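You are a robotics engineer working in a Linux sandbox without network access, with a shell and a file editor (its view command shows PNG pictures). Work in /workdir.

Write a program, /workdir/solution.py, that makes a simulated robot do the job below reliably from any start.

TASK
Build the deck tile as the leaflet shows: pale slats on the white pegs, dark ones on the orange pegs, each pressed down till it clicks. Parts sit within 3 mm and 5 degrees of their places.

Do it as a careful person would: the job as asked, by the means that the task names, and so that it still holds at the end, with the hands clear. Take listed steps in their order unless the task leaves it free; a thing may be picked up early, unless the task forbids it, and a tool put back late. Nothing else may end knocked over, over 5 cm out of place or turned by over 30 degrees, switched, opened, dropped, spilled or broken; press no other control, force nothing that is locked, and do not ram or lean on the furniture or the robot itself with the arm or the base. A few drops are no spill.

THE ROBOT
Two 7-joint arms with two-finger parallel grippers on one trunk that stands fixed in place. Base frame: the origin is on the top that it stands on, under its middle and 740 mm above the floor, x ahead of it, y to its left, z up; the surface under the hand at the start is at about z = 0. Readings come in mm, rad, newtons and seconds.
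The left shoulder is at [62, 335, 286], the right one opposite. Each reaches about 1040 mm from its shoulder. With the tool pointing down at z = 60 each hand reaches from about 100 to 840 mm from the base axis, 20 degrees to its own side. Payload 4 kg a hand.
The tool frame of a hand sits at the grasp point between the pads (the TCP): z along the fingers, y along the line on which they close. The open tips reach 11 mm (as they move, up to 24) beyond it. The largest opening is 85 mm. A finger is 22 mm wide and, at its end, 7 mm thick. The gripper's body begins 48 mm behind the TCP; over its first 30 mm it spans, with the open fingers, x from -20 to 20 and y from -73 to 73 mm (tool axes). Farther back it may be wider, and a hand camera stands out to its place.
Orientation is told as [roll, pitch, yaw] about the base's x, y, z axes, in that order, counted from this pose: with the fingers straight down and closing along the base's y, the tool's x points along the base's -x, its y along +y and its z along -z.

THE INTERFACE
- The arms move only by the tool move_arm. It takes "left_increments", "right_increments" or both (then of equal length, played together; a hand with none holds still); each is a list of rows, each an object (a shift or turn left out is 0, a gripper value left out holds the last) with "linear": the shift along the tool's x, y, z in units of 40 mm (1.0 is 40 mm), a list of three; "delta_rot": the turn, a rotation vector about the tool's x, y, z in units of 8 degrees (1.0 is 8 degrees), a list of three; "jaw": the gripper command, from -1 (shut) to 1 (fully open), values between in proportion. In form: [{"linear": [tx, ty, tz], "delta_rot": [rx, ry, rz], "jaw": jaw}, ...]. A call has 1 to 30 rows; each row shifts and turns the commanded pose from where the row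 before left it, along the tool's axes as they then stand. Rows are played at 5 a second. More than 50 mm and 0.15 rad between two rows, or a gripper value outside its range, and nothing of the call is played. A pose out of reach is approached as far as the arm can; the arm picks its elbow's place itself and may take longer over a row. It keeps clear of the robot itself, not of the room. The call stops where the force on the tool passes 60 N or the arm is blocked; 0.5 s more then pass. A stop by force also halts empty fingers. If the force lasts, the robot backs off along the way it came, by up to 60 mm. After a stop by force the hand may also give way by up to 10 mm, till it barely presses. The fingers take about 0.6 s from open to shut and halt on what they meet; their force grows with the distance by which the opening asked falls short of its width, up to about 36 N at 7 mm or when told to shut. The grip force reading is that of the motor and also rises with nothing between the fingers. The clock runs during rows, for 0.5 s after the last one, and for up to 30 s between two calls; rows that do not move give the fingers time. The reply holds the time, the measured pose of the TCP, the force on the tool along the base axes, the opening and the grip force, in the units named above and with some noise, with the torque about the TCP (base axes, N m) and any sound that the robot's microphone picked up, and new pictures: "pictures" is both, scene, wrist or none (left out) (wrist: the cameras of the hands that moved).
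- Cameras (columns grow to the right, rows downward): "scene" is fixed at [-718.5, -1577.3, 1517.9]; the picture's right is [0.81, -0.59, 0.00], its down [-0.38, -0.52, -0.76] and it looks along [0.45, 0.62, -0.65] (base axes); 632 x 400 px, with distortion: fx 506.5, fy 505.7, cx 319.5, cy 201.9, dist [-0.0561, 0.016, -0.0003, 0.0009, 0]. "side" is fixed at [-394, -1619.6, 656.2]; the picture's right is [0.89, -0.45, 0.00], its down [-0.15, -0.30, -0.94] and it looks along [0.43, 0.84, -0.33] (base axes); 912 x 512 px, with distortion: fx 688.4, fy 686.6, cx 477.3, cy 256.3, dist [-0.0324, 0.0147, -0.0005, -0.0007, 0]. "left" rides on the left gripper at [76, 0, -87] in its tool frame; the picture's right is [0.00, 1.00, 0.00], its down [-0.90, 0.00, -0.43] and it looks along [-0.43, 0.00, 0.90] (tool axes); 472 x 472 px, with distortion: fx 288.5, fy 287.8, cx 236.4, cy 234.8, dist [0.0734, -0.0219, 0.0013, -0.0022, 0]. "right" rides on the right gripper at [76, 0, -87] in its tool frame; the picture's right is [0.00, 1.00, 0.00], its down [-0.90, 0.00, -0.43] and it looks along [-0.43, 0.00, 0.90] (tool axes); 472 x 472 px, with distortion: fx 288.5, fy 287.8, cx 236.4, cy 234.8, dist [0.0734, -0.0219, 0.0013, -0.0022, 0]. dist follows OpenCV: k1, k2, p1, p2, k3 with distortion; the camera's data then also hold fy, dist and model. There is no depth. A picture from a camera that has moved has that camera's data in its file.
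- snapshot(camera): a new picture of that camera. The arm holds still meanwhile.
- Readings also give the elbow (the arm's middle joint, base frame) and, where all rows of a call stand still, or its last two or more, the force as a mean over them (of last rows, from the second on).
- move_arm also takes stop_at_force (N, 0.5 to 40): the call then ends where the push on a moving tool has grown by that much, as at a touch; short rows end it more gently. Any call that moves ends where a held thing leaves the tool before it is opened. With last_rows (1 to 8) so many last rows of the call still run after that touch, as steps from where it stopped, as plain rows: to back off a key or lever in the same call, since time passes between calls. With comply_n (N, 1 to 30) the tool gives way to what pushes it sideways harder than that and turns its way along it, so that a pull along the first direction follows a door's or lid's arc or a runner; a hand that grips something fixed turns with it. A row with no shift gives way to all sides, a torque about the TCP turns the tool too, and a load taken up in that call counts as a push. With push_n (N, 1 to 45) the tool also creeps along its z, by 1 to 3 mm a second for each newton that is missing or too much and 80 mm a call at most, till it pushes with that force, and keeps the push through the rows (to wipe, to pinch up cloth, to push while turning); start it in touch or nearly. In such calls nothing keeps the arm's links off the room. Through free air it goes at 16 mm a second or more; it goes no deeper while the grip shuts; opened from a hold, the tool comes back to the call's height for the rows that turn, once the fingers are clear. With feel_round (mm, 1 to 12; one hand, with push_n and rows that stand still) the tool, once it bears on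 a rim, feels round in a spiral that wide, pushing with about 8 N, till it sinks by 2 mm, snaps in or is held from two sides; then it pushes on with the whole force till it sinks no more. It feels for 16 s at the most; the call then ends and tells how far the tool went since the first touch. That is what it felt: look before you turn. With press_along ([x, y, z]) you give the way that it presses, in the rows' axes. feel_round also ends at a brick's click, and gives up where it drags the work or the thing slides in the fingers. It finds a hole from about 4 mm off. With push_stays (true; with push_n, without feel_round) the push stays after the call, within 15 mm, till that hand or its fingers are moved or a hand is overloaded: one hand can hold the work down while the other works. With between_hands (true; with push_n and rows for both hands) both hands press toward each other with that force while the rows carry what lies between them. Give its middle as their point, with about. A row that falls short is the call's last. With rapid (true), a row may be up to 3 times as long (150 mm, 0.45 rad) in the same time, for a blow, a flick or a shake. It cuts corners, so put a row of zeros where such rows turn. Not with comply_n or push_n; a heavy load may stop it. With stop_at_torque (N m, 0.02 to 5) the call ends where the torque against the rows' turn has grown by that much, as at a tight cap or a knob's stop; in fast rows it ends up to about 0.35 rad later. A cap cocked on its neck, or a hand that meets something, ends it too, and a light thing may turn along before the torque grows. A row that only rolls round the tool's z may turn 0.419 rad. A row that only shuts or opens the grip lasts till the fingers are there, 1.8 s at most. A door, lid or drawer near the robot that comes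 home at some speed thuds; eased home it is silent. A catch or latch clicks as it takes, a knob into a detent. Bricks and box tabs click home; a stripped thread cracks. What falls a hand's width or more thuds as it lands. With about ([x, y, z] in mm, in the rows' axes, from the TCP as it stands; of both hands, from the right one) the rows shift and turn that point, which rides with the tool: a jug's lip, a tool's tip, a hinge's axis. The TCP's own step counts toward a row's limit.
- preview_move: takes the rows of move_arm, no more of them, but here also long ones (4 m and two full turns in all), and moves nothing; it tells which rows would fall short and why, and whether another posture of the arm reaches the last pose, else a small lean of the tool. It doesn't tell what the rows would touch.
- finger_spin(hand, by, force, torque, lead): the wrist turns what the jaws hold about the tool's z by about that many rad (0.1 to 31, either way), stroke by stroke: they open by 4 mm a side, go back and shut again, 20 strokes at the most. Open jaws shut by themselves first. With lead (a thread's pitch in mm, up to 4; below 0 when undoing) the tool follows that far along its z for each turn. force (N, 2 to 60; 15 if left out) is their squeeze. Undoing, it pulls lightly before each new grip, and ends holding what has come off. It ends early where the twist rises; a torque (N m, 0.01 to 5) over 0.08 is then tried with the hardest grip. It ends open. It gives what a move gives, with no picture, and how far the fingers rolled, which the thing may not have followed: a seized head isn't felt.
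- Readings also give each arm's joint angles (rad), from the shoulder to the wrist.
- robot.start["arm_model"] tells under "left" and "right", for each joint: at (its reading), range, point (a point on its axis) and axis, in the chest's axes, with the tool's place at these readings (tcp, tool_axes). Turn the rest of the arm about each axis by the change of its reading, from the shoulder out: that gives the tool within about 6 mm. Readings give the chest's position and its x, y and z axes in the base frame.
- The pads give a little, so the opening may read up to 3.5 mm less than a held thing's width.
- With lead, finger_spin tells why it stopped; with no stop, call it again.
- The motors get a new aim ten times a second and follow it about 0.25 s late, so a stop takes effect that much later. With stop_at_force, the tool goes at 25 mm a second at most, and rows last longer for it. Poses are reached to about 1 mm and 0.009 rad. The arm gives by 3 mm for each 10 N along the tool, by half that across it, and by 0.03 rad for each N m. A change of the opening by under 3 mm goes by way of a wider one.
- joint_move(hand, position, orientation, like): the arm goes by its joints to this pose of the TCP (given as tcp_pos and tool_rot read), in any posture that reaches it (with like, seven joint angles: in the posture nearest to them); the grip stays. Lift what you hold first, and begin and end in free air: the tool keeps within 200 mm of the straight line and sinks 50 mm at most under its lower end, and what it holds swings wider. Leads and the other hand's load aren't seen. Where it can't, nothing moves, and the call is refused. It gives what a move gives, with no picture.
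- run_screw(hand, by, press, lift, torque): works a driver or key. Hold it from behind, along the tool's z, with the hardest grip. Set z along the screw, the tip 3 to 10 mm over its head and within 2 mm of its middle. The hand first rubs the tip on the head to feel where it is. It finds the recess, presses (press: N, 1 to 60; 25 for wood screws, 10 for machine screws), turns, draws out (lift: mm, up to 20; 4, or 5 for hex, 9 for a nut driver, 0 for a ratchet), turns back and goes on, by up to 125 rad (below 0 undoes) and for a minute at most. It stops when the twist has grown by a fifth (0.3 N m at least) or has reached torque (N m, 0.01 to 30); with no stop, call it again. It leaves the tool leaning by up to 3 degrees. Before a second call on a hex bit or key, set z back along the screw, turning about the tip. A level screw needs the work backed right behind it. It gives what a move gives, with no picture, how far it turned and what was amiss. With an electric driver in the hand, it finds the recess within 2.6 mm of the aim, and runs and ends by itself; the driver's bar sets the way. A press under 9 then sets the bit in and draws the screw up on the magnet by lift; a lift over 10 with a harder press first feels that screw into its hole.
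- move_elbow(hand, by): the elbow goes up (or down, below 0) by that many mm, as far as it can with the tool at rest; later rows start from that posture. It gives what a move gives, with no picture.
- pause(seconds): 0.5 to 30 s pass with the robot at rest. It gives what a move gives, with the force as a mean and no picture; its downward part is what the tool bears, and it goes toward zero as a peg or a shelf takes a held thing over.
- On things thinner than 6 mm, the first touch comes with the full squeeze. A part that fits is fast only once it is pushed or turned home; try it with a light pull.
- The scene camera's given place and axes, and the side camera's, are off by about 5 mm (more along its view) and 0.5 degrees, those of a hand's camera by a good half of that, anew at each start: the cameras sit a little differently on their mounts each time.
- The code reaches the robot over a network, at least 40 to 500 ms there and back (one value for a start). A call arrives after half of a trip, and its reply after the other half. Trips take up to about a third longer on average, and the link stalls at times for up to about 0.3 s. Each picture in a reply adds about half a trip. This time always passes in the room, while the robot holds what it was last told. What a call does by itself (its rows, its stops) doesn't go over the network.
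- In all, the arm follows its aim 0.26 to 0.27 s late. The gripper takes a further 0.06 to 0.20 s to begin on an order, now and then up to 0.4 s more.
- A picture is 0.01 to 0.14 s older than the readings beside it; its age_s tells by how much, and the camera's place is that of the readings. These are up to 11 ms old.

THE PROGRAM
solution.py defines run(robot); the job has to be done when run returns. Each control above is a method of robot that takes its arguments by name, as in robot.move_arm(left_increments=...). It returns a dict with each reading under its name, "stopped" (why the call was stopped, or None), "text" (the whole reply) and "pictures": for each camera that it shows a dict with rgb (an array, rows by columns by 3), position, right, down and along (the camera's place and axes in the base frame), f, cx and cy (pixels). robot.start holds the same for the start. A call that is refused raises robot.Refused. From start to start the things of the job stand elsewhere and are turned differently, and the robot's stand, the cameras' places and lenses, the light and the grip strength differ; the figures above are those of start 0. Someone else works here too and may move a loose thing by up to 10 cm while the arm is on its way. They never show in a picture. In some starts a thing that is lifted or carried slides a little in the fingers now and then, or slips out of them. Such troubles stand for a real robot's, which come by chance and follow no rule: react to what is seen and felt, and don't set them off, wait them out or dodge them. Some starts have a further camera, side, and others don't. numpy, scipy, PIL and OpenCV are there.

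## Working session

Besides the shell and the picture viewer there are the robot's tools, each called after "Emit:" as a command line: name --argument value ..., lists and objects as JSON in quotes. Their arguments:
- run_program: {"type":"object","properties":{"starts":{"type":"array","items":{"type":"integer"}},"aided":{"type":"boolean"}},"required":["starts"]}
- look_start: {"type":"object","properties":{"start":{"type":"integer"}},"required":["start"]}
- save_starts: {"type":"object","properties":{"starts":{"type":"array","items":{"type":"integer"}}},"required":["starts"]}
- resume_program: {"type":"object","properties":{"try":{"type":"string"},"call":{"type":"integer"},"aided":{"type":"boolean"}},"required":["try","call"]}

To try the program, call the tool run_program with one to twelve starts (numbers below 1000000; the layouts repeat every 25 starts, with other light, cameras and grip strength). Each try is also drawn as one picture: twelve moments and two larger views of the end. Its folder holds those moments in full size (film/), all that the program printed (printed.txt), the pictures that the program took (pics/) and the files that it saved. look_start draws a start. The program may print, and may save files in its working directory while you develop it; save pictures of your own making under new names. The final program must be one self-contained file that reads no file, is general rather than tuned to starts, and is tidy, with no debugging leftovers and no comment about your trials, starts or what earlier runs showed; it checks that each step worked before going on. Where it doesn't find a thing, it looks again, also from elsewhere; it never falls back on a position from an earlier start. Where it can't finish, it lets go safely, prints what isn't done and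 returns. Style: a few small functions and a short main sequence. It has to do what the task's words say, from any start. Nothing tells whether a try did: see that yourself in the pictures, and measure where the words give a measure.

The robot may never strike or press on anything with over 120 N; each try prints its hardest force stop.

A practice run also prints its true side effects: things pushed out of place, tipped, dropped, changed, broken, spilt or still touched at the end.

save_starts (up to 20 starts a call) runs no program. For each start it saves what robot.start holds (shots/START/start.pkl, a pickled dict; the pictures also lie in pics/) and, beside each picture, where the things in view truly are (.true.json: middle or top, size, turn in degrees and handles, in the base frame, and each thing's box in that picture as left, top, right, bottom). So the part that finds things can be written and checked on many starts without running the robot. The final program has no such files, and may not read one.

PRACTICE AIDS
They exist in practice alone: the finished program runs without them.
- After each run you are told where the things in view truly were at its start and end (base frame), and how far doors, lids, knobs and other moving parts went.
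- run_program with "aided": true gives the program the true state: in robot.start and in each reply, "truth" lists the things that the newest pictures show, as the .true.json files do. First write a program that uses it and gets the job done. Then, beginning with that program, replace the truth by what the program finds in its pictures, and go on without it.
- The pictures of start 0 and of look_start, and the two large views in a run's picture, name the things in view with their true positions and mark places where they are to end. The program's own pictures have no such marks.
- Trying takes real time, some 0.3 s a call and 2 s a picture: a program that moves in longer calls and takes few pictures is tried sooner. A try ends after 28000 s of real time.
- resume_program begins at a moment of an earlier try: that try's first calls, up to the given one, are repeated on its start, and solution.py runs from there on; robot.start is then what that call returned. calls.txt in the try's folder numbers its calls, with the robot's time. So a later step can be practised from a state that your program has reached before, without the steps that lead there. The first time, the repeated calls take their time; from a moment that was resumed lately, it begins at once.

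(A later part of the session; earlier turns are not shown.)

View /workdir/a.png

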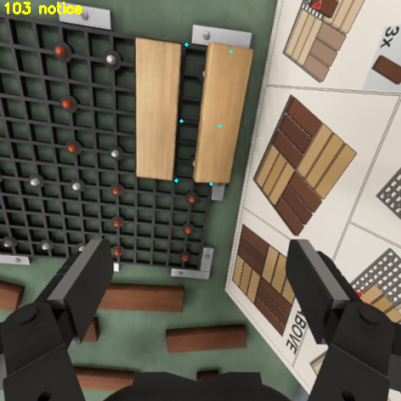

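```bash
cd /workdir && wc -l src/*.py && cat src/a_vision.py
```

```text
  296 src/a_vision.py
  224 src/b_motion.py
  240 src/c_site.py
  378 src/d_task.py
   22 src/y_faults.py
   37 src/z_debug.py
 1197 total
"""Builds the deck tile: finds the grid and the slats, lays each slat on its pegs and presses it home.

A pose is [x, y, z, roll, pitch, yaw] in the base frame (mm, rad); a frame is its 4 x 4 matrix.
Hand frame: at the TCP, z back along the fingers, y along their closing line, the camera toward -x.
Slat frame: in the middle of the top face, x along the length.
Grid frame: under the middle of the grid, x toward the leaflet, y to its reader's left.
"""
import itertools
from collections import namedtuple
from dataclasses import dataclass

import cv2
import numpy as np
from scipy.optimize import least_squares
from scipy.spatial.distance import cdist
from scipy.spatial.transform import Rotation

PI = np.pi
LENGTH, WIDTH, THICK, CHAMFER = 144.0, 44.0, 16.0, 1.5
GRID_HALF, PEG_MIDDLE, PEG_TOP, SEATED_TOP = 150.0, 13.0, 17.5, 25.0
LEAFLET_FOOT, LEAFLET_HALF, LEAFLET_TOP, LEAFLET_LEAN = 192.0, 210.0, 265.0, 0.525

# The slats' places in the grid frame, three to each of the leaflet's steps, in its order.
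Place = namedtuple("Place", "kind x y yaw")
LANES = (75, 125, 25)
PLACES = ([Place("pale", lane, 75, PI / 2) for lane in LANES] + [Place("pale", -lane, -75, PI / 2) for lane in LANES]
          + [Place("dark", 75, -lane, 0) for lane in LANES] + [Place("dark", -75, lane, 0) for lane in LANES])
SOCKETS = np.array([(-50.0, 0, 0), (50.0, 0, 0)])
PEGS = np.array([(x + end * np.cos(yaw), y + end * np.sin(yaw), PEG_MIDDLE)
                 for _, x, y, yaw in PLACES for end in SOCKETS[:, 0]])
PEG_IS_ORANGE = np.repeat([place.kind == "dark" for place in PLACES], 2)


class Setback(Exception):
    """A step did not work."""


# ---------------------------------------------------------------- geometry

def frame(pose):
    pose = np.asarray(pose, float)
    matrix = np.zeros(pose.shape[:-1] + (4, 4))
    matrix[..., :3, :3] = Rotation.from_euler("xyz", pose[..., 3:]).as_matrix()
    matrix[..., :3, 3], matrix[..., 3, 3] = pose[..., :3], 1
    return matrix


def level(x, y, z, yaw=0.0):
    return frame([x, y, z, 0, 0, yaw])


def pose_of(matrix):
    return np.r_[matrix[:3, 3], Rotation.from_matrix(matrix[:3, :3]).as_euler("xyz")]


def transform(matrix, points):
    return np.asarray(points, float) @ matrix[:3, :3].T + matrix[:3, 3]


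def raised(pose, by):
    return pose + [0, 0, by, 0, 0, 0]


def wrap(angle, period=2 * PI):
    return (angle + period / 2) % period - period / 2


def norm(vectors):
    return np.linalg.norm(vectors, axis=-1)


def heading(angle):
    return np.array([np.cos(angle), np.sin(angle)])


def lattice(xs, ys, z):
    x, y = np.meshgrid(xs, ys)
    return np.dstack([x, y, np.full(x.shape, float(z))])


def on_table(slat_frame):
    return slat_frame[2, 3] < THICK + 3 and norm(slat_frame[:2, 2]) < 0.04


def apart(a, b):
    """How far two frames lie from each other, seen from above."""
    return norm(a[:2, 3] - b[:2, 3])


def gap_to_slat(slat_frame, points):
    """How far points lie outside a slat's outline, seen from above."""
    local = transform(np.linalg.inv(slat_frame), points)[..., :2]
    return norm(np.maximum(abs(local) - [LENGTH / 2, WIDTH / 2], 0))


# ---------------------------------------------------------------- seeing

class View:
    """A picture and its camera's frame; for a hand camera, gap is the opening of the fingers."""

    def __init__(self, picture, gap=None):
        self.rgb, self.gap = np.asarray(picture["rgb"], np.float32), gap
        axes = np.column_stack([picture[name] for name in ("right", "down", "along")])
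        self.frame = level(*picture["position"])
        self.frame[:3, :3] = Rotation.from_matrix(axes).as_matrix()
        self.focal = np.array([picture["f"], picture.get("fy", picture["f"])])
        self.centre = np.array([picture["cx"], picture["cy"]])
        self.dist = picture.get("dist", np.zeros(5))

    def pixels(self, points):
        local = transform(np.linalg.inv(self.frame), points)
        x, y = (np.clip(local[..., i] / np.maximum(local[..., 2], 1e-6), -1.3, 1.3) for i in (0, 1))
        k1, k2, p1, p2, k3 = self.dist
        r = x * x + y * y
        gain = 1 + r * (k1 + r * (k2 + r * k3))
        return self.centre + self.focal * np.stack([x * gain + 2 * p1 * x * y + p2 * (r + 2 * x * x),
                                                    y * gain + 2 * p2 * x * y + p1 * (r + 2 * y * y)], -1)

    def shows(self, points):
        """Which points are in the picture and not behind the hand's own fingers."""
        pixels = self.pixels(points)
        shown = ((pixels > 1) & (pixels < np.array(self.rgb.shape[1::-1]) - 2)).all(-1)
        if self.gap is not None:
            x, y = np.moveaxis((pixels - self.centre) / self.focal, -1, 0)
            shown &= (y < 0.06) | (abs(x) < (self.gap + 10) / 270) & (y < 0.58) | (abs(x) < 0.2) & (y < 0.74)
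        return shown

    def colours(self, points):
        pixels = self.pixels(points).astype(np.float32)
        return cv2.remap(self.rgb, pixels, None, cv2.INTER_LINEAR, borderMode=cv2.BORDER_REPLICATE)


def hues(colours):
    """How red against green, and how green against blue, whatever the brightness."""
    red, green, blue = np.moveaxis(colours + 2, -1, 0)
    return (red - green) / (red + green), (green - blue) / (green + blue)


def is_wood(colours, kind):
    red, yellow = hues(colours)
    wood = (red > -0.015) & (yellow > 0.04) & (red + yellow > 0.085)
    washed_out = (red > -0.025) & (yellow > 0.03) & (colours[..., 0] > 190) | (colours[..., 0] > 245)
    dark = (red > 0.11) & (red > 0.85 * yellow)
    return wood & dark if kind == "dark" else (wood | washed_out) & ~dark


def spot_pegs(view):
    """Rows (x, y, is orange) of the small bright spots that have dark all round them."""
    span = np.arange(-450, 450, 1.5)
    points = lattice(view.frame[0, 3] + span, view.frame[1, 3] + span, PEG_MIDDLE)
    colours = cv2.GaussianBlur(view.colours(points), (0, 0), 1.0)
    red = colours[..., 0]
    ring = abs(np.hypot(*np.mgrid[-7:8, -7:8]) - 6) < 0.6
    spots = (red > 1.4 * cv2.dilate(red, ring.astype(np.uint8))) & (red > 50) & view.shows(points)
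    spots &= (red == cv2.dilate(red, np.ones((9, 9)))) & (hues(colours)[0] > -0.05)
    return np.column_stack([points[spots][:, :2], hues(colours[spots])[0] > 0.12])


def find_grid(views):
    """The grid's frame, but for a half turn, from its pattern of pegs; None where that is in doubt."""
    spots = np.vstack([spot_pegs(view) for view in views])
    links = (spots[:, None, :2] - spots[:, :2]).reshape(-1, 2)
    links = links[abs(norm(links) - 50) < 4]
    if not len(links):
        return None
    square = np.angle(np.exp(4j * np.arctan2(links[:, 1], links[:, 0])).sum()) / 4
    guesses = []
    for yaw in (square, square + PI / 2):
        centres = spots[:, None, :2] - transform(level(0, 0, 0, yaw), PEGS)[:, :2]
        centres = centres[spots[:, 2:] == PEG_IS_ORANGE]
        for agree in norm(centres[:, None] - centres) < 14:
            guesses.append((agree.sum(), np.r_[centres[agree].mean(0), 100 * yaw]))
    votes, best = max(guesses, key=lambda guess: guess[0])
    rival = max(count for count, other in guesses if norm(other - best) > 30)
    return level(*best[:2], 0, best[2] / 100) if votes >= max(8, rival + 2) else None


def measure_pegs(view, grid, bare):
    """The bare pegs that the view shows: their places in the grid frame and their exact pixels."""
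    span = np.arange(-10, 10.1, 0.4)
    patch = lattice(span, span, 0)
    radius = norm(patch)
    pegs, pixels = [], []
    for peg in PEGS[bare]:
        middle = transform(grid, peg)
        for reach in (10, 8, 7, 6.5):
            red = view.colours(middle + patch)[..., 0]
            dark, bright = np.median(red[(radius > 6.5) & (radius < 9)]), np.percentile(red[radius < reach], 93)
            threshold = 0.5 if reach > 7 else 0.15
            weight = np.clip(((red - dark) / max(bright - dark, 1) - threshold) / 0.2, 0, 1) * (radius < reach)
            middle = middle + np.tensordot(weight, patch, 2) / max(weight.sum(), 1)
        if bright > 1.6 * dark and 40 < weight.sum() * 0.4 ** 2 < 100 and view.shows(middle + patch).all():
            pegs.append(peg)
            pixels.append(view.pixels(middle))
    return np.reshape(pegs, (-1, 3)), np.reshape(pixels, (-1, 2))


def paper_along(view, grid, ys):
    """For each y of the grid frame: up to 1 where the leaflet's foot is seen, down to -1 where the table is."""
    points = np.array([[(LEAFLET_FOOT + LEAFLET_LEAN * z, y, z) for y in ys] for z in range(15, 70, 5)])
    points = transform(grid, points)
    colours = view.colours(points)
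    red, yellow = hues(colours)
    paper = (abs(red) < 0.04) & (abs(yellow - 0.02) < 0.045) & (colours[..., 1] > 85)
    return ((1.0 * paper - (red < -0.055)) * view.shows(points)).mean(0)


def shading(colours):
    """Colours in terms in which a change of hue counts for more than a shadow."""
    return np.stack([*hues(colours + 10), 0.25 * np.log(colours.mean(-1) + 15)], -1).astype(np.float32)


def outline_scores(layers):
    """How well a slat lying along the rows fits at each pixel of a plan (2 mm a pixel) of shading and wood."""
    along, across = (np.minimum(norm(cv2.Sobel(layers[..., :3], -1, *axis)) / 0.32, 1) for axis in ((1, 0), (0, 1)))
    sides, ends = cv2.blur(across, (67, 1)), cv2.blur(cv2.dilate(along, np.ones((1, 3))), (1, 17))
    edges = [np.roll(sides, by, 0) for by in (-11, 11)] + [np.roll(ends, by, 1) for by in (-36, 36)]
    return (np.mean(edges, 0) + np.min(edges, 0)) / 2 - cv2.blur(across + 2 * (1 - layers[..., 3]), (69, 19))


def spot_slats(view, kind, around, radius, top=THICK):
    """Rough frames, best first, of slat-sized outlines filled with that kind of wood at that height."""
    span = np.arange(-radius - LENGTH / 2, radius + LENGTH / 2, 2)
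    points = lattice(around[0] + span, around[1] + span, top)
    colours = view.colours(points)
    wood = is_wood(colours, kind) & view.shows(points)
    layers, found = np.dstack([shading(colours), wood]), []
    blobs = cv2.findContours(cv2.dilate(wood.astype(np.uint8), None), cv2.RETR_EXTERNAL, cv2.CHAIN_APPROX_SIMPLE)[0]
    for blob in (blob for blob in blobs if cv2.contourArea(blob) * 4 > 0.8 * LENGTH * WIDTH):
        middle, extent = cv2.minEnclosingCircle(blob)
        half = int(extent) + 8
        for yaw in np.arange(0, PI, PI / 60):
            warp = (level(*middle, 0, yaw) @ level(-half, -half, 0))[:2, [0, 1, 3]]
            score = outline_scores(cv2.warpAffine(layers, warp, (2 * half, 2 * half),
                                                  flags=cv2.INTER_LINEAR | cv2.WARP_INVERSE_MAP))
            for row, column in np.argwhere((score > 0.25) & (score == cv2.dilate(score, np.ones((9, 9))))):
                found.append((score[row, column], level(*points[0, 0, :2] + 2 * warp @ [column, row, 1], top, yaw)))
    kept = []
    for _, slat in sorted(found, key=lambda pair: -pair[0]):
        if all(gap_to_slat(other, slat[:3, 3]) > 8 for other in kept):
            kept.append(slat)
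    return kept


def trace_edge(view, slat, axis, side, reach):
    """Looks for one edge of a slat's outline within reach of where its frame puts it.

    Gives points of that edge in the slat frame, the pixels where they are seen, the edge's
    normals in the picture and its contrast; None where too little of it is in view."""
    half, outward = (LENGTH / 2, WIDTH / 2), side * np.eye(3)[axis]
    spread = np.linspace(-1, 1, (12, 36)[axis])[:, None]
    eye = transform(np.linalg.inv(slat), view.frame[:3, 3])
    slant = (half[axis] - eye @ outward) / eye[2]
    inset, depth = (0, THICK) if slant < 0 else (0, CHAMFER) if slant < 1 else (CHAMFER, 0)
    edge = outward * (half[axis] - inset) + spread * np.eye(3)[1 - axis] * (half[1 - axis] - 5) - [0, 0, depth]
    shown = view.shows(transform(slat, edge))
    if shown.mean() < 0.3:
        return None
    edge, spread = edge[shown], spread[shown] - spread[shown].mean()
    offsets = np.linspace(-reach - 2, reach + 2, 61)
    step = offsets[1] - offsets[0]
    best = (-np.inf, None)
    for skew in np.linspace(-1, 1, 21) * reach * (0.4, 0.8)[axis]:
        strip = edge[:, None] + (offsets + skew * spread)[..., None] * outward
        shades = shading(view.colours(transform(slat, strip)))
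        unlike = -shades[..., 0] if slant < -0.12 else norm(shades - shades[:, :4].mean(1, keepdims=True))
        rise = np.gradient(cv2.GaussianBlur(unlike, (0, 1), 0.5 / step), step, axis=1)
        rise = np.sort(rise, 0)[:len(rise) * 4 // 5].mean(0)[4:-4]
        if rise.max() > best[0]:
            best = (rise.max(), strip[:, 4 + rise.argmax()])
    pixels = view.pixels(transform(slat, best[1]))
    normals = np.gradient(pixels, axis=0)[:, ::-1] * [1, -1]
    return edge, pixels, normals / norm(normals)[:, None], best[0]


def fit_slat(view, guess, play, reaches=(7, 3, 1.5)):
    """Fits a slat's frame to its outline. play: how far (mm) its height and its ends may be off the guess.

    Gives the frame and the misfit in pixels."""
    slack = np.array([30, 30, play, play / 140, play / 70, 0.5])
    shift = np.zeros(6)
    for reach in reaches:
        slat = guess @ frame(shift)
        traces = [trace_edge(view, slat, axis, side, reach) for axis in (0, 1) for side in (-1, 1)]
        traces = [trace for trace in traces if trace and trace[3] > 0.012]
        if len(traces) < 3:
            return guess, np.inf
        edge, pixels, normals = (np.vstack([trace[i] for trace in traces]) for i in range(3))
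        weights = np.concatenate([np.full(len(trace[0]), 2 / np.sqrt(len(trace[0]))) for trace in traces])

        def misfit(trial):
            errors = ((view.pixels(transform(guess @ frame(trial), edge)) - pixels) * normals).sum(1)
            return np.r_[errors * weights, trial / slack]

        shift = least_squares(misfit, shift, x_scale=[1, 1, 1, 0.02, 0.02, 0.02]).x
    return guess @ frame(shift), norm(misfit(shift)[:-6]) / norm(weights)
```

```bash
cd /workdir && cat src/b_motion.py
```

```text
# ---------------------------------------------------------------- moving

def chain(start, end, radius, count):
    """Balls (x, y, z, radius) in a row from start to end."""
    centres = np.linspace(*np.broadcast_arrays(start, end), count, axis=-2)
    return np.concatenate([centres, np.full(centres.shape[:-1] + (1,), radius)], -1)


TO_TOOL = np.array([-1, 1, -1])
CAMERA = np.array([-76.0, 0, 87])
FULL_GAP, MARGIN = 85.0, 20.0
TRUST = np.array([0.35, 0.35, 0.7, 0.15, 0.15, 0.15])  # the share of a settled pose's error that is corrected
HAND = np.vstack([chain((0, -25, -5), (0, 25, -5), 18, 2), chain((0, -45, 55), (0, 45, 55), 28, 2),
                  chain((0, 0, 100), (0, 0, 300), 48, 5), chain((-58, -22, 150), (-58, 22, 150), 26, 2),
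                  [(-80, 0, 92, 28)]])
WRIST, ELBOW = len(HAND), len(HAND) + 5  # where these are among an arm's balls
ELBOW_SWING = 110.0
MAST = np.vstack([chain((0, 0, 10), (0, 0, 50), 52, 2), chain((-100, 0, 100), (70, 0, 100), 42, 5),
                  chain((-20, 0, 100), (-200, 0, 1000), 36, 18)])
OUTLINE = lattice(np.linspace(-LENGTH / 2, LENGTH / 2, 7), [-WIDTH / 2, WIDTH / 2], 0).reshape(-1, 3)


def between(poses, step, turn):
    """Poses in straight lines through the given ones, no more than step mm and turn rad apart."""
    path = [poses[0]]
    for start, end in zip(poses, poses[1:]):
        count = int(np.ceil(max(1, norm((end - start)[:3]) / step, abs(end - start)[3:].sum() / turn)))
        path += list(np.linspace(start, end, count + 1)[1:])


class Arm:
    """One arm with its hand and camera. The yaw of its poses is wound as its last joint is."""

    def __init__(self, robot, side, site):
        self.robot, self.side, self.site, self.reply = robot, side, site, robot.start
        self.outward = 1 if side == "left" else -1
        model = robot.start["arm_model"][side]
        joints = np.array(model["point"])
        self.shoulder = np.r_[joints[0, :2], joints[1, 2]] + robot.start["chest position"]
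        self.upper, self.fore = norm(joints[3] - joints[1]), norm(joints[5] - joints[3])
        self.hand = norm(joints[5] - model["tcp"])
        self.pillar = chain(self.shoulder * [1, 1, 0], self.shoulder, 54, 7)
        self.aim = self.wound(np.r_[self.read("tcp_pos"), self.read("tool_rot")])
        twist = PI - self.outward * self.read("joint angles")[6]
        self.aim[5] += 2 * PI * round((twist - self.posture(self.aim[None])[2][0]) / (2 * PI))
        self.rest, self.picked_at, self.other, self.clicked = self.aim.copy(), None, None, False
        self.mount = level(*-transform(np.linalg.inv(View(robot.start["pictures"][side]).frame), self.aim[:3]))

    def read(self, name):
        return self.reply[f"{self.side}_{name}"]

    def pose(self):
        """The measured pose."""
        return np.r_[self.read("tcp_pos"), self.aim[3:] + wrap(self.read("tool_rot") - self.aim[3:])]

    def view(self):
        """The hand camera's picture in the last reply, placed by the camera's calibrated mount."""
        view = View(self.reply["pictures"][self.side], self.read("finger_gap"))
        view.frame[:3, 3] = self.read("tcp_pos")
        view.frame = view.frame @ self.mount
        return view

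    def holds_slat(self):
        return abs(self.read("finger_gap") - WIDTH) < 4 and self.read("grasp_force") > 5

    def take(self, reply):
        """Keeps a reply, and heeds what it tells of a slat that clicked home, popped loose or slipped out."""
        self.reply, heard = reply, str(reply.get("heard"))
        self.clicked |= "snap" in heard or "click" in heard
        if "pop" in heard:
            self.site.pops.append(self.pose()[:3])
        if "held thing left" in str(reply["stopped"]):
            self.aim = self.wound(self.pose())
            raise Setback("the slat slipped out of the fingers")

    def wound(self, pose):
        """The same pose with the yaw at which the last joint reaches it."""
        x, y, _ = transform(frame(pose), [0, 0, self.hand]) - self.shoulder
        middle = np.arctan2(y, x) + PI
        return np.r_[pose[:5], middle + wrap(pose[5] - middle)]

    def posture(self, poses):
        """With the elbow up: the balls of hand and arm, the mm of reach to spare and the last joint's twist."""
        hands = frame(poses)
        sideways, back = hands[:, :3, 1], hands[:, :3, 2]
        wrist = poses[:, :3] + self.hand * back
        x, y, z = (wrist - self.shoulder).T
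        span, bearing = norm(wrist - self.shoulder), np.arctan2(y, x)
        rise = np.arcsin(z / span) + np.arccos(np.clip(
            (self.upper ** 2 + span ** 2 - self.fore ** 2) / (2 * self.upper * span), -1, 1))
        elbow = self.shoulder + self.upper * np.column_stack(
            [np.cos(rise) * np.cos(bearing), np.cos(rise) * np.sin(bearing), np.sin(rise)])
        across = np.column_stack([-np.sin(bearing), np.cos(bearing), 0 * z])
        hinge = np.cross(back, wrist - elbow)
        hinge *= np.sign((hinge * across).sum(1))[:, None]
        twist = np.arctan2((np.cross(hinge, sideways) * back).sum(1), (hinge * sideways).sum(1))
        twist = poses[:, 5] - bearing + wrap(twist - poses[:, 5] + bearing)
        bend = np.arccos(np.clip(((elbow - wrist) * back).sum(1) / norm(elbow - wrist), -1, 1))
        spare = np.min([span - 245, self.upper + self.fore - 4 - span, self.upper * np.cos(rise) - 40,
                        200 * (2 - bend), 100 * (PI - 0.4 - abs(twist - PI)), 100 * (2.7 - abs(bearing))], 0)
        balls = np.tile(HAND, (len(poses), 1, 1))
        balls[..., :3] = np.einsum("nij,kj->nki", hands[:, :3, :3], HAND[:, :3]) + poses[:, None, :3]
        return np.hstack([balls, chain(wrist, elbow, 52, 6), chain(elbow, self.shoulder, 52, 7)]), spare, twist

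    def room(self, poses, held=None):
        """For each pose, the mm left to the nearest obstacle or limit of the arm."""
        poses = np.atleast_2d(poses)
        balls, spare, _ = self.posture(poses)
        spare = np.min([spare, (balls[:, 2:, 2] - balls[:, 2:, 3]).min(1),
                        self.site.gap_to_wall(balls[:, ELBOW, :3]) - ELBOW_SWING], 0)
        count = len(HAND)
        if held is not None:
            rim = np.einsum("nij,kj->nki", frame(poses), np.c_[transform(held, OUTLINE), np.ones(len(OUTLINE))])
            balls, count = np.hstack([rim, balls]), count + len(OUTLINE)
        fixed = np.vstack([MAST, self.other.pillar, self.other.posture(self.other.rest[None])[0][0]])
        for mine, others in ((balls, fixed), (balls[:, :count], self.pillar)):
            gaps = cdist(mine[..., :3].reshape(-1, 3), others[:, :3]) - others[:, 3]
            spare = np.minimum(spare, (gaps.min(1).reshape(len(poses), -1) - mine[..., 3]).min(1))
        return np.minimum(spare, (self.site.gap_to_leaflet(balls[..., :3]) - balls[..., 3]).min(1))

    def routes(self, start, goal, held=None):
        """Clear ways from start to goal, the plainest first, each as its poses after the start."""
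        need = min(MARGIN, *self.room([start, goal], held)) - 2
        asides = [start + np.r_[70 * heading(way), 0, 0, 0, 0] for way in np.arange(8) * PI / 4]
        for lead in ([start], [start, asides[np.argmax(self.room(asides, held))]]):
            for way in itertools.chain([[]], self.detours(lead[-1], goal)):
                if self.room(between([*lead, *way, goal], 25, 0.2), held).min() >= need:
                    yield [*lead[1:], *way, goal]

    def detours(self, start, goal):
        """Poses to go by where the straight way is not clear."""
        top = max(start[2], goal[2])
        yield [raised(start, top - start[2]), raised(goal, top - goal[2])]
        vias = np.array([[*self.shoulder[:2] + radius * heading(bearing), z, *(start + share * (goal - start))[3:]]
                         for radius in (290, 350, 450, 560) for bearing in np.arange(-2.2, 2.3, 0.2)
                         for z in (top, top + 150) for share in (0.5, 0, 1)])
        vias = vias[self.room(vias) > MARGIN]
        vias = vias[np.argsort(norm((vias - start)[:, :3]) + norm((vias - goal)[:, :3]) + 3 * vias[:, 2], kind="stable")]
        yield from ([via] for via in vias)
        for z in (top + 150, top + 300):
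            yield from ([raised(pose, z - pose[2]) for pose in (start, via, goal)] for via in vias[:60])

    def rows(self, poses, step, turn):
        path = frame(between([self.aim, *poses], step, turn))
        steps = np.linalg.inv(path[:-1]) @ path[1:]
        turns = Rotation.from_matrix(steps[:, :3, :3]).as_rotvec()
        return [{"linear": (TO_TOOL * shift / 40).tolist(), "delta_rot": (TO_TOOL * np.degrees(turn) / 8).tolist()}
                for shift, turn in zip(steps[:, :3, 3], turns)]

    def joints(self, pose):
        """The joint angles, roughly, at which the arm reaches the pose with its elbow up."""
        balls, _, twist = self.posture(pose[None])
        upper = (balls[0, ELBOW, :3] - self.shoulder) / self.upper
        fore = (balls[0, WRIST, :3] - balls[0, ELBOW, :3]) / self.fore
        return np.array([-self.outward * np.arctan2(upper[1], upper[0]), np.arccos(upper[2]), 0, np.arccos(upper @ fore),
                         0, np.arccos(-fore @ frame(pose)[:3, 2]), self.outward * (PI - twist[0])])

    def play(self, *poses, step=40, gap=None, settle=False, look=False, **options):
        """Moves straight through the poses, step mm a row, the fingers going to gap. Tells whether it was stopped."""
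        rows = self.rows(poses, step, 0.14) if poses else [{"linear": [0, 0, 0]}]
        if gap is not None:
            rows[0]["jaw"] = 2 * gap / FULL_GAP - 1
        rows += [{"linear": [0, 0, 0]}] * 2 * (settle or look)
        for first in range(0, len(rows), 30):
            if look and first + 30 >= len(rows):
                options["pictures"] = "wrist"
            self.take(self.robot.move_arm(**{f"{self.side}_increments": rows[first:first + 30]}, **options))
            stopped, short = bool(self.reply["stopped"]), "out of reach" in self.reply["text"]
            if stopped or short:
                break
        self.aim = np.array(poses[-1] if poses else self.aim)
        error = self.pose() - self.aim
        astray = abs(error) > ([2, 2, 0, 0.02, 0.02, 0.02] if stopped or short else [5, 5, 5, 0.03, 0.03, 0.03])
        self.aim += error * np.where(astray, 1, TRUST * (settle or look))
        if short or stopped and "stop_at_force" not in options:
            raise Setback(f"the {self.side} arm did not get through: {self.reply['stopped'] or 'out of reach'}")
        return stopped

    def lift(self, height, **options):
        """Goes straight up to that height, if it is lower."""
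        if self.aim[2] < height - 3:
            self.play(raised(self.aim, height - self.aim[2]), step=20, **options)

    def go(self, goal, held=None, **on_arrival):
        """Takes a clear way to the goal; where the robot refuses that, another one."""
        for skip in (0, 3, 12):
            way = next(itertools.islice(self.routes(self.aim, goal, held), skip, None), None)
            if way and self.swing_through([self.aim, *way]):
                return on_arrival and self.play(**on_arrival)
        raise Setback(f"the {self.side} arm has no clear way to {goal[:3].round()}")

    def swing_through(self, poses):
        """Travels by joint moves, which keep the elbow up, in stages so short that they are nearly straight."""
        upright = abs(np.array(poses)[:, 3:5]).max() < 0.15
        for pose in between(poses, 150, PI if upright else 0.7)[1:]:
            try:
                self.take(self.robot.joint_move(hand=self.side, position=pose[:3].tolist(),
                                                orientation=wrap(pose[3:]).tolist(), like=self.joints(pose).tolist()))
            except self.robot.Refused as refusal:
                note("REFUSED", self.side, self.aim, pose, str(refusal)[:150])  #D
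                return False
            self.aim = pose
            if self.reply["stopped"]:
                self.aim = self.pose()
                raise Setback(f"the {self.side} arm was stopped: {self.reply['stopped']}")
        return True

    def choose_rest(self):
        """Picks a high pose, as far out of the other arm's way as the room allows."""
        poses = [np.r_[self.shoulder[:2] + radius * heading(bearing), z, 0, 0, bearing + PI]
                 for bearing in self.outward * np.arange(0.7, -0.7, -0.1) for radius, z in ((420, 400), (500, 490))]
        self.rest = poses[np.argmax(np.minimum(self.room(poses), MARGIN))]

    def park(self):
        if norm((self.aim - self.rest)[:3]) > 20:
            self.lift(120)
            self.go(self.rest)

    def viewpoint(self, target, distance, yaw, pitch=0.0):
        """The pose from which the camera has the target at that distance, well clear of the fingers."""
        pose = np.array([0, 0, 0, 0, pitch, yaw], float)
        pose[:3] = target - transform(frame(pose), CAMERA + distance * np.array([0.14, 0, -0.99]))
        return self.wound(pose)
```

```bash
cd /workdir && cat src/c_site.py
```

```text
# ---------------------------------------------------------------- the workplace

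ANY_TOP = (THICK, 28.0, SEATED_TOP + THICK)  # the heights at which a fallen slat is looked for


@dataclass(eq=False)
class Slat:
    kind: str
    frame: np.ndarray


class Site:
    """What is known of the workplace: the grid, the leaflet, and the loose and the seated slats."""
    YS = np.arange(-500, 501, 5.0)
    BACK = 400.0

    def __init__(self):
        self.grid, self.paper, self.leaflet = None, np.zeros(len(self.YS)), None
        self.loose, self.seated = [], []
        self.failed = []  # hand poses that came to nothing
        self.doubts, self.pops = [], []  # points that need a new look, and a new press
        self.table = [(-GRID_HALF, -GRID_HALF), (GRID_HALF, GRID_HALF)]

    def local(self, points):
        return transform(np.linalg.inv(self.grid), points)

    def seat(self, place):
        """The frame of a slat that is home in that place."""
        return self.grid @ level(place.x, place.y, SEATED_TOP, place.yaw)

    def misses(self, slat, place):
        """How far the slat's two sockets are off the pegs of that place, in the axes of its seat."""
        lying = np.linalg.inv(self.seat(place)) @ slat.frame
        return (transform(lying, SOCKETS * np.sign(lying[0, 0])) - SOCKETS) * [1, 1, 0]

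    def place_under(self, slat):
        """The empty place onto whose pegs a loose slat has sunk, if any; for the next place, near them will do."""
        for place, play in zip(PLACES[len(self.seated):], itertools.chain([12], itertools.repeat(3.5))):
            if place.kind == slat.kind and norm(self.misses(slat, place)).max() < play:
                return place
        return None

    def has_slat_for(self, place):
        return any(slat.kind == place.kind and self.place_under(slat) in (None, place) for slat in self.loose)

    def bare_pegs(self):
        pegs = transform(self.grid, PEGS)
        return np.all([np.ones(len(pegs))] + [gap_to_slat(slat, pegs) > 8 for slat in self.slat_frames()], 0)

    def slat_frames(self, but=None):
        return [slat.frame for slat in self.loose if slat is not but] + [self.seat(place) for place in self.seated]

    def gap_to_grid(self, points):
        return abs(self.local(points)[..., :2]).max(-1) - GRID_HALF

    def gap_to_seated(self, points, kind=None):
        gaps = [gap_to_slat(self.seat(place), points) for place in self.seated if kind in (None, place.kind)]
        return np.min([np.full(points.shape[:-1], np.inf), *gaps], 0)

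    def gap_to_wall(self, points):
        """How far points are from the wall that may stand behind the leaflet."""
        return self.BACK - (0 * points if self.grid is None else self.local(points))[..., 0]

    def gap_to_leaflet(self, points):
        """How far points are from the leaflet and the wall."""
        if self.grid is None:
            return points[..., 2] - LEAFLET_TOP
        x, y, z = np.moveaxis(self.local(points), -1, 0)
        front = (LEAFLET_FOOT - 5 + LEAFLET_LEAN * z - x) / np.hypot(1, LEAFLET_LEAN)
        gaps = np.array([np.maximum(front, z - LEAFLET_TOP), np.maximum(self.leaflet[0] - y, y - self.leaflet[1])])
        return np.minimum(np.hypot(*np.maximum(gaps, 0)) + np.minimum(gaps.max(0), 0), self.gap_to_wall(points))

    def locate(self, views):
        """Finds the grid and the leaflet beside it. Tells whether the views leave no doubt."""
        grid = find_grid(views)
        if grid is None:
            return False
        sides = [grid, grid @ level(0, 0, 0, PI)]
        paper = [self.leaflet_fits(sum(paper_along(view, side, self.YS) for view in views)).max() for side in sides]
        if max(paper) < max(10, 2 * min(paper)):
            return False
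        self.grid = sides[np.argmax(paper)]
        for view in views:
            self.notice(view)
        return True

    @staticmethod
    def leaflet_fits(paper):
        return np.convolve(paper, np.ones(int(2 * LEAFLET_HALF / 5) + 1), "same")

    def notice(self, view, tops=(THICK,)):
        """Brings the leaflet's span and the list of loose slats up to date with a hand camera's view."""
        seen = paper_along(view, self.grid, self.YS)
        self.paper += seen - 0.7 * abs(seen) * self.paper
        fits = self.leaflet_fits(self.paper)
        middles = self.YS[fits > fits.max() - 1]
        self.leaflet = (middles.min() - LEAFLET_HALF, middles.max() + LEAFLET_HALF)
        found = [slat for _, slat in sorted(self.sightings(view, tops), key=lambda pair: pair[0])]
        unseen = [slat for slat in self.loose if not view.shows(transform(slat.frame, 1.2 * OUTLINE)).all()]
        distinct = []
        for slat in found + unseen:
            if not any(same_slat(slat.frame, other.frame) for other in distinct):
                distinct.append(slat)
        self.loose = [slat for slat in distinct if not self.cuts_seated(slat.frame)]
        self.table += [self.local(slat.frame[:3, 3])[:2] for slat in found]
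        note("notice", np.round(self.leaflet), [(s.kind[0], pose_of(s.frame)) for s in found if s in self.loose], view=view, slats=[s.frame for s in found if s in self.loose])  #D

    def sightings(self, view, tops):
        """Slats that fit the view, each with a rank: lying flat on the table or in a place is the likelier."""
        ray = view.frame[:3, :3] @ [0, -0.2, 1]
        for top, kind in itertools.product(tops, ("pale", "dark")):
            distance = (view.frame[2, 3] - top) / max(-ray[2], 0.5)
            for guess in spot_slats(view, kind, view.frame[:3, 3] + distance * ray, 0.8 * distance, top):
                trials = [(guess, 1.5)]
                if top > THICK:
                    trials = [(seat, 1.5) for seat in map(self.seat, PLACES) if same_slat(seat, guess)]
                    trials += [(guess, 15)] if view.shows(transform(guess, OUTLINE)).mean() > 0.9 else []
                for start, play in trials:
                    fitted, misfit = fit_slat(view, start, play)
                    if misfit < 1.2 and self.can_lie(fitted) and not self.is_mirage(view, kind, fitted):
                        yield misfit + 0.03 * play, Slat(kind, fitted)

    def can_lie(self, slat):
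        """Rules out the leaflet's drawings, other benches' work and what would be sunk in the table or the grid."""
        points = transform(slat, 0.9 * OUTLINE)
        return (self.gap_to_leaflet(slat[:3, 3]) > 0 and self.gap_to_grid(slat[:3, 3]) < 600
                and (points[:, 2] > THICK - 4 * np.sign(self.gap_to_grid(points))).all())

    def is_mirage(self, view, kind, slat):
        """Seen askew, seated slats side by side can look like a loose one that lies on top of them."""
        eye = view.frame[:3, 3]
        rays = transform(slat, 0.6 * OUTLINE) - eye
        behind = eye + rays * (SEATED_TOP - eye[2]) / rays[:, 2:]
        return apart(view.frame, slat) > 100 and self.gap_to_seated(behind, kind).max() < 8

    def cuts_seated(self, slat):
        points = transform(slat, 0.7 * OUTLINE)
        return (self.gap_to_seated(points[points[:, 2] < SEATED_TOP + THICK / 2]) == 0).any()

    def adjust(self, arm, views, calibrate=False):
        """Refits the grid to the pegs in the arm's views and, with calibrate, its camera's mount too."""
        sightings = [(view, view.frame, *measure_pegs(view, self.grid, self.bare_pegs())) for view in views]
        slack = np.array([5, 5, 0.02, 3, 3, 3, 0.006, 0.006, 0.006] if calibrate else [0.7, 0.7, 0.005] + [1e-6] * 6)

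        def misfit(scaled):
            change, errors = scaled * slack, [scaled]
            for view, camera, pegs, pixels in sightings:
                view.frame = camera @ frame(change[3:])
                places = transform(self.grid @ level(*change[:2], 0, change[2]), pegs)
                errors.append((view.pixels(places) - pixels).ravel() / 0.5)
            return np.concatenate(errors)

        best = least_squares(misfit, np.zeros(9), loss="soft_l1").x
        errors, change = misfit(best)[9:], best * slack
        self.grid, arm.mount = self.grid @ level(*change[:2], 0, change[2]), arm.mount @ frame(change[3:])
        note("adjust", arm.side, [len(s[2]) for s in sightings], "rms", round(0.5 * np.sqrt(np.mean(errors ** 2)), 2) if len(errors) else None, "grid", pose_of(self.grid), change[3:] if calibrate else "")  #D
        return (abs(errors) < 2).sum() // 2


def same_slat(a, b):
    """Whether two frames overlap too much to be of two slats."""
    return gap_to_slat(a, b[:3, 3]) < 5 and abs(a[:3, 0] @ b[:3, 0]) > 0.95


def find_workplace(site, arms):
    """Finds the grid and the leaflet, from other places high between the hands if need be."""
    views = [arm.view() for arm in arms]
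    middle = np.mean([arm.aim[1] for arm in arms])
    for x, aside in ((400, 150), (300, 130), (520, 130), (400, 280)):
        for arm in arms:
            if site.locate(views):
                return
            try:
                arm.lift(LEAFLET_TOP + 90)
                y = middle + arm.outward * aside
                yaw = np.arctan2(y - arm.shoulder[1], x - arm.shoulder[0]) + arm.outward * 0.8
                arm.go(arm.wound(np.array([x, y, LEAFLET_TOP + 90, 0, 0, yaw])), look=True)
                views.append(arm.view())
            except Setback as setback:
                print(f"Looking for the grid: {setback}.")
    if not site.locate(views):
        raise Setback("the grid and its leaflet were not found")


def calibrate(site, arm):
    """Looks at the pegs from several sides, to learn where the camera sits on the hand."""
    arm.other.park()
    views = []
    x, y, _ = site.grid[:3, 3] - arm.shoulder
    turns = sorted((0.9, 2.4, 3.9, 5.4), key=lambda turn: abs(np.arctan2(y, x) + turn - arm.aim[5]))
    for index, turn in enumerate(turns):
        yaw, aside = np.arctan2(y, x) + turn, (60, -60)[index % 2]
        poses = np.array([arm.viewpoint(transform(site.grid, [ahead, across, PEG_TOP]), (330, 230)[index // 2], yaw)
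                          for across in (aside, 0, -aside) for ahead in (0, -70, 70)])
        try:
            arm.go(poses[np.argmax(np.minimum(arm.room(poses), MARGIN))], look=True)
            views.append(arm.view())
        except Setback as setback:
            print(f"Leaving out one view of the grid: {setback}.")
    site.adjust(arm, views, calibrate=True)
    if site.adjust(arm, views, calibrate=True) < 12:
        raise Setback(f"the {arm.side} camera does not see the pegs")
    for view in views:
        site.notice(view)


def look_at(arms, target, distance, turned=0.0):
    """A view of the target, by the arm that has the shortest way; turned asks for another side."""
    options = []
    for arm, pitch, yaw in itertools.product(arms, (0, -0.3, 0.3, -0.6, 0.6, 0.9), np.arange(0, 2 * PI, PI / 6)):
        pose = arm.viewpoint(target, distance, arm.aim[5] + yaw, pitch)
        if pose[2] > 95 and arm.room(pose)[0] > MARGIN:
            cost = norm((pose - arm.aim)[:3]) + 1500 * abs(pitch) + 150 * abs(abs(pose[5] - arm.aim[5]) - turned)
            options.append((cost, arm, pose))
    for _, arm, pose in sorted(options, key=lambda option: option[0])[:12:3]:
        arm.other.park()
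        try:
            arm.lift(TRAVEL)
            arm.go(pose, gap=FULL_GAP, look=True)
            return arm, arm.view()
        except Setback as setback:
            print(f"Trying another viewpoint: {setback}.")
    raise Setback(f"no camera gets a view of {np.round(target[:2])}")


def search(site, arms, place, everywhere):
    """Looks over the table, first where the scene camera hints at one, till a slat for the place is in sight."""
    scene = View(arms[0].robot.snapshot(camera="scene")["pictures"]["scene"])
    hints = [hint[:3, 3] for hint in spot_slats(scene, place.kind, site.grid[:2, 3], 650) if site.can_lie(hint)]
    side = 1 if place.kind == "pale" else -1
    sweep = [(x, y * side, THICK) for y in (0, 300, 520, -300, -520) for x in (0, -260, 260)]
    for target in sorted(hints, key=site.gap_to_grid)[:3] + list(transform(site.grid, sweep)):
        if site.gap_to_leaflet(target) > 0:
            try:
                site.notice(look_at(arms, target, 380, everywhere)[1], ANY_TOP if everywhere else (THICK,))
            except Setback as setback:
                print(f"Searching: {setback}.")
        if site.has_slat_for(place):
            return
    raise Setback(f"no loose {place.kind} slat is to be seen")
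```

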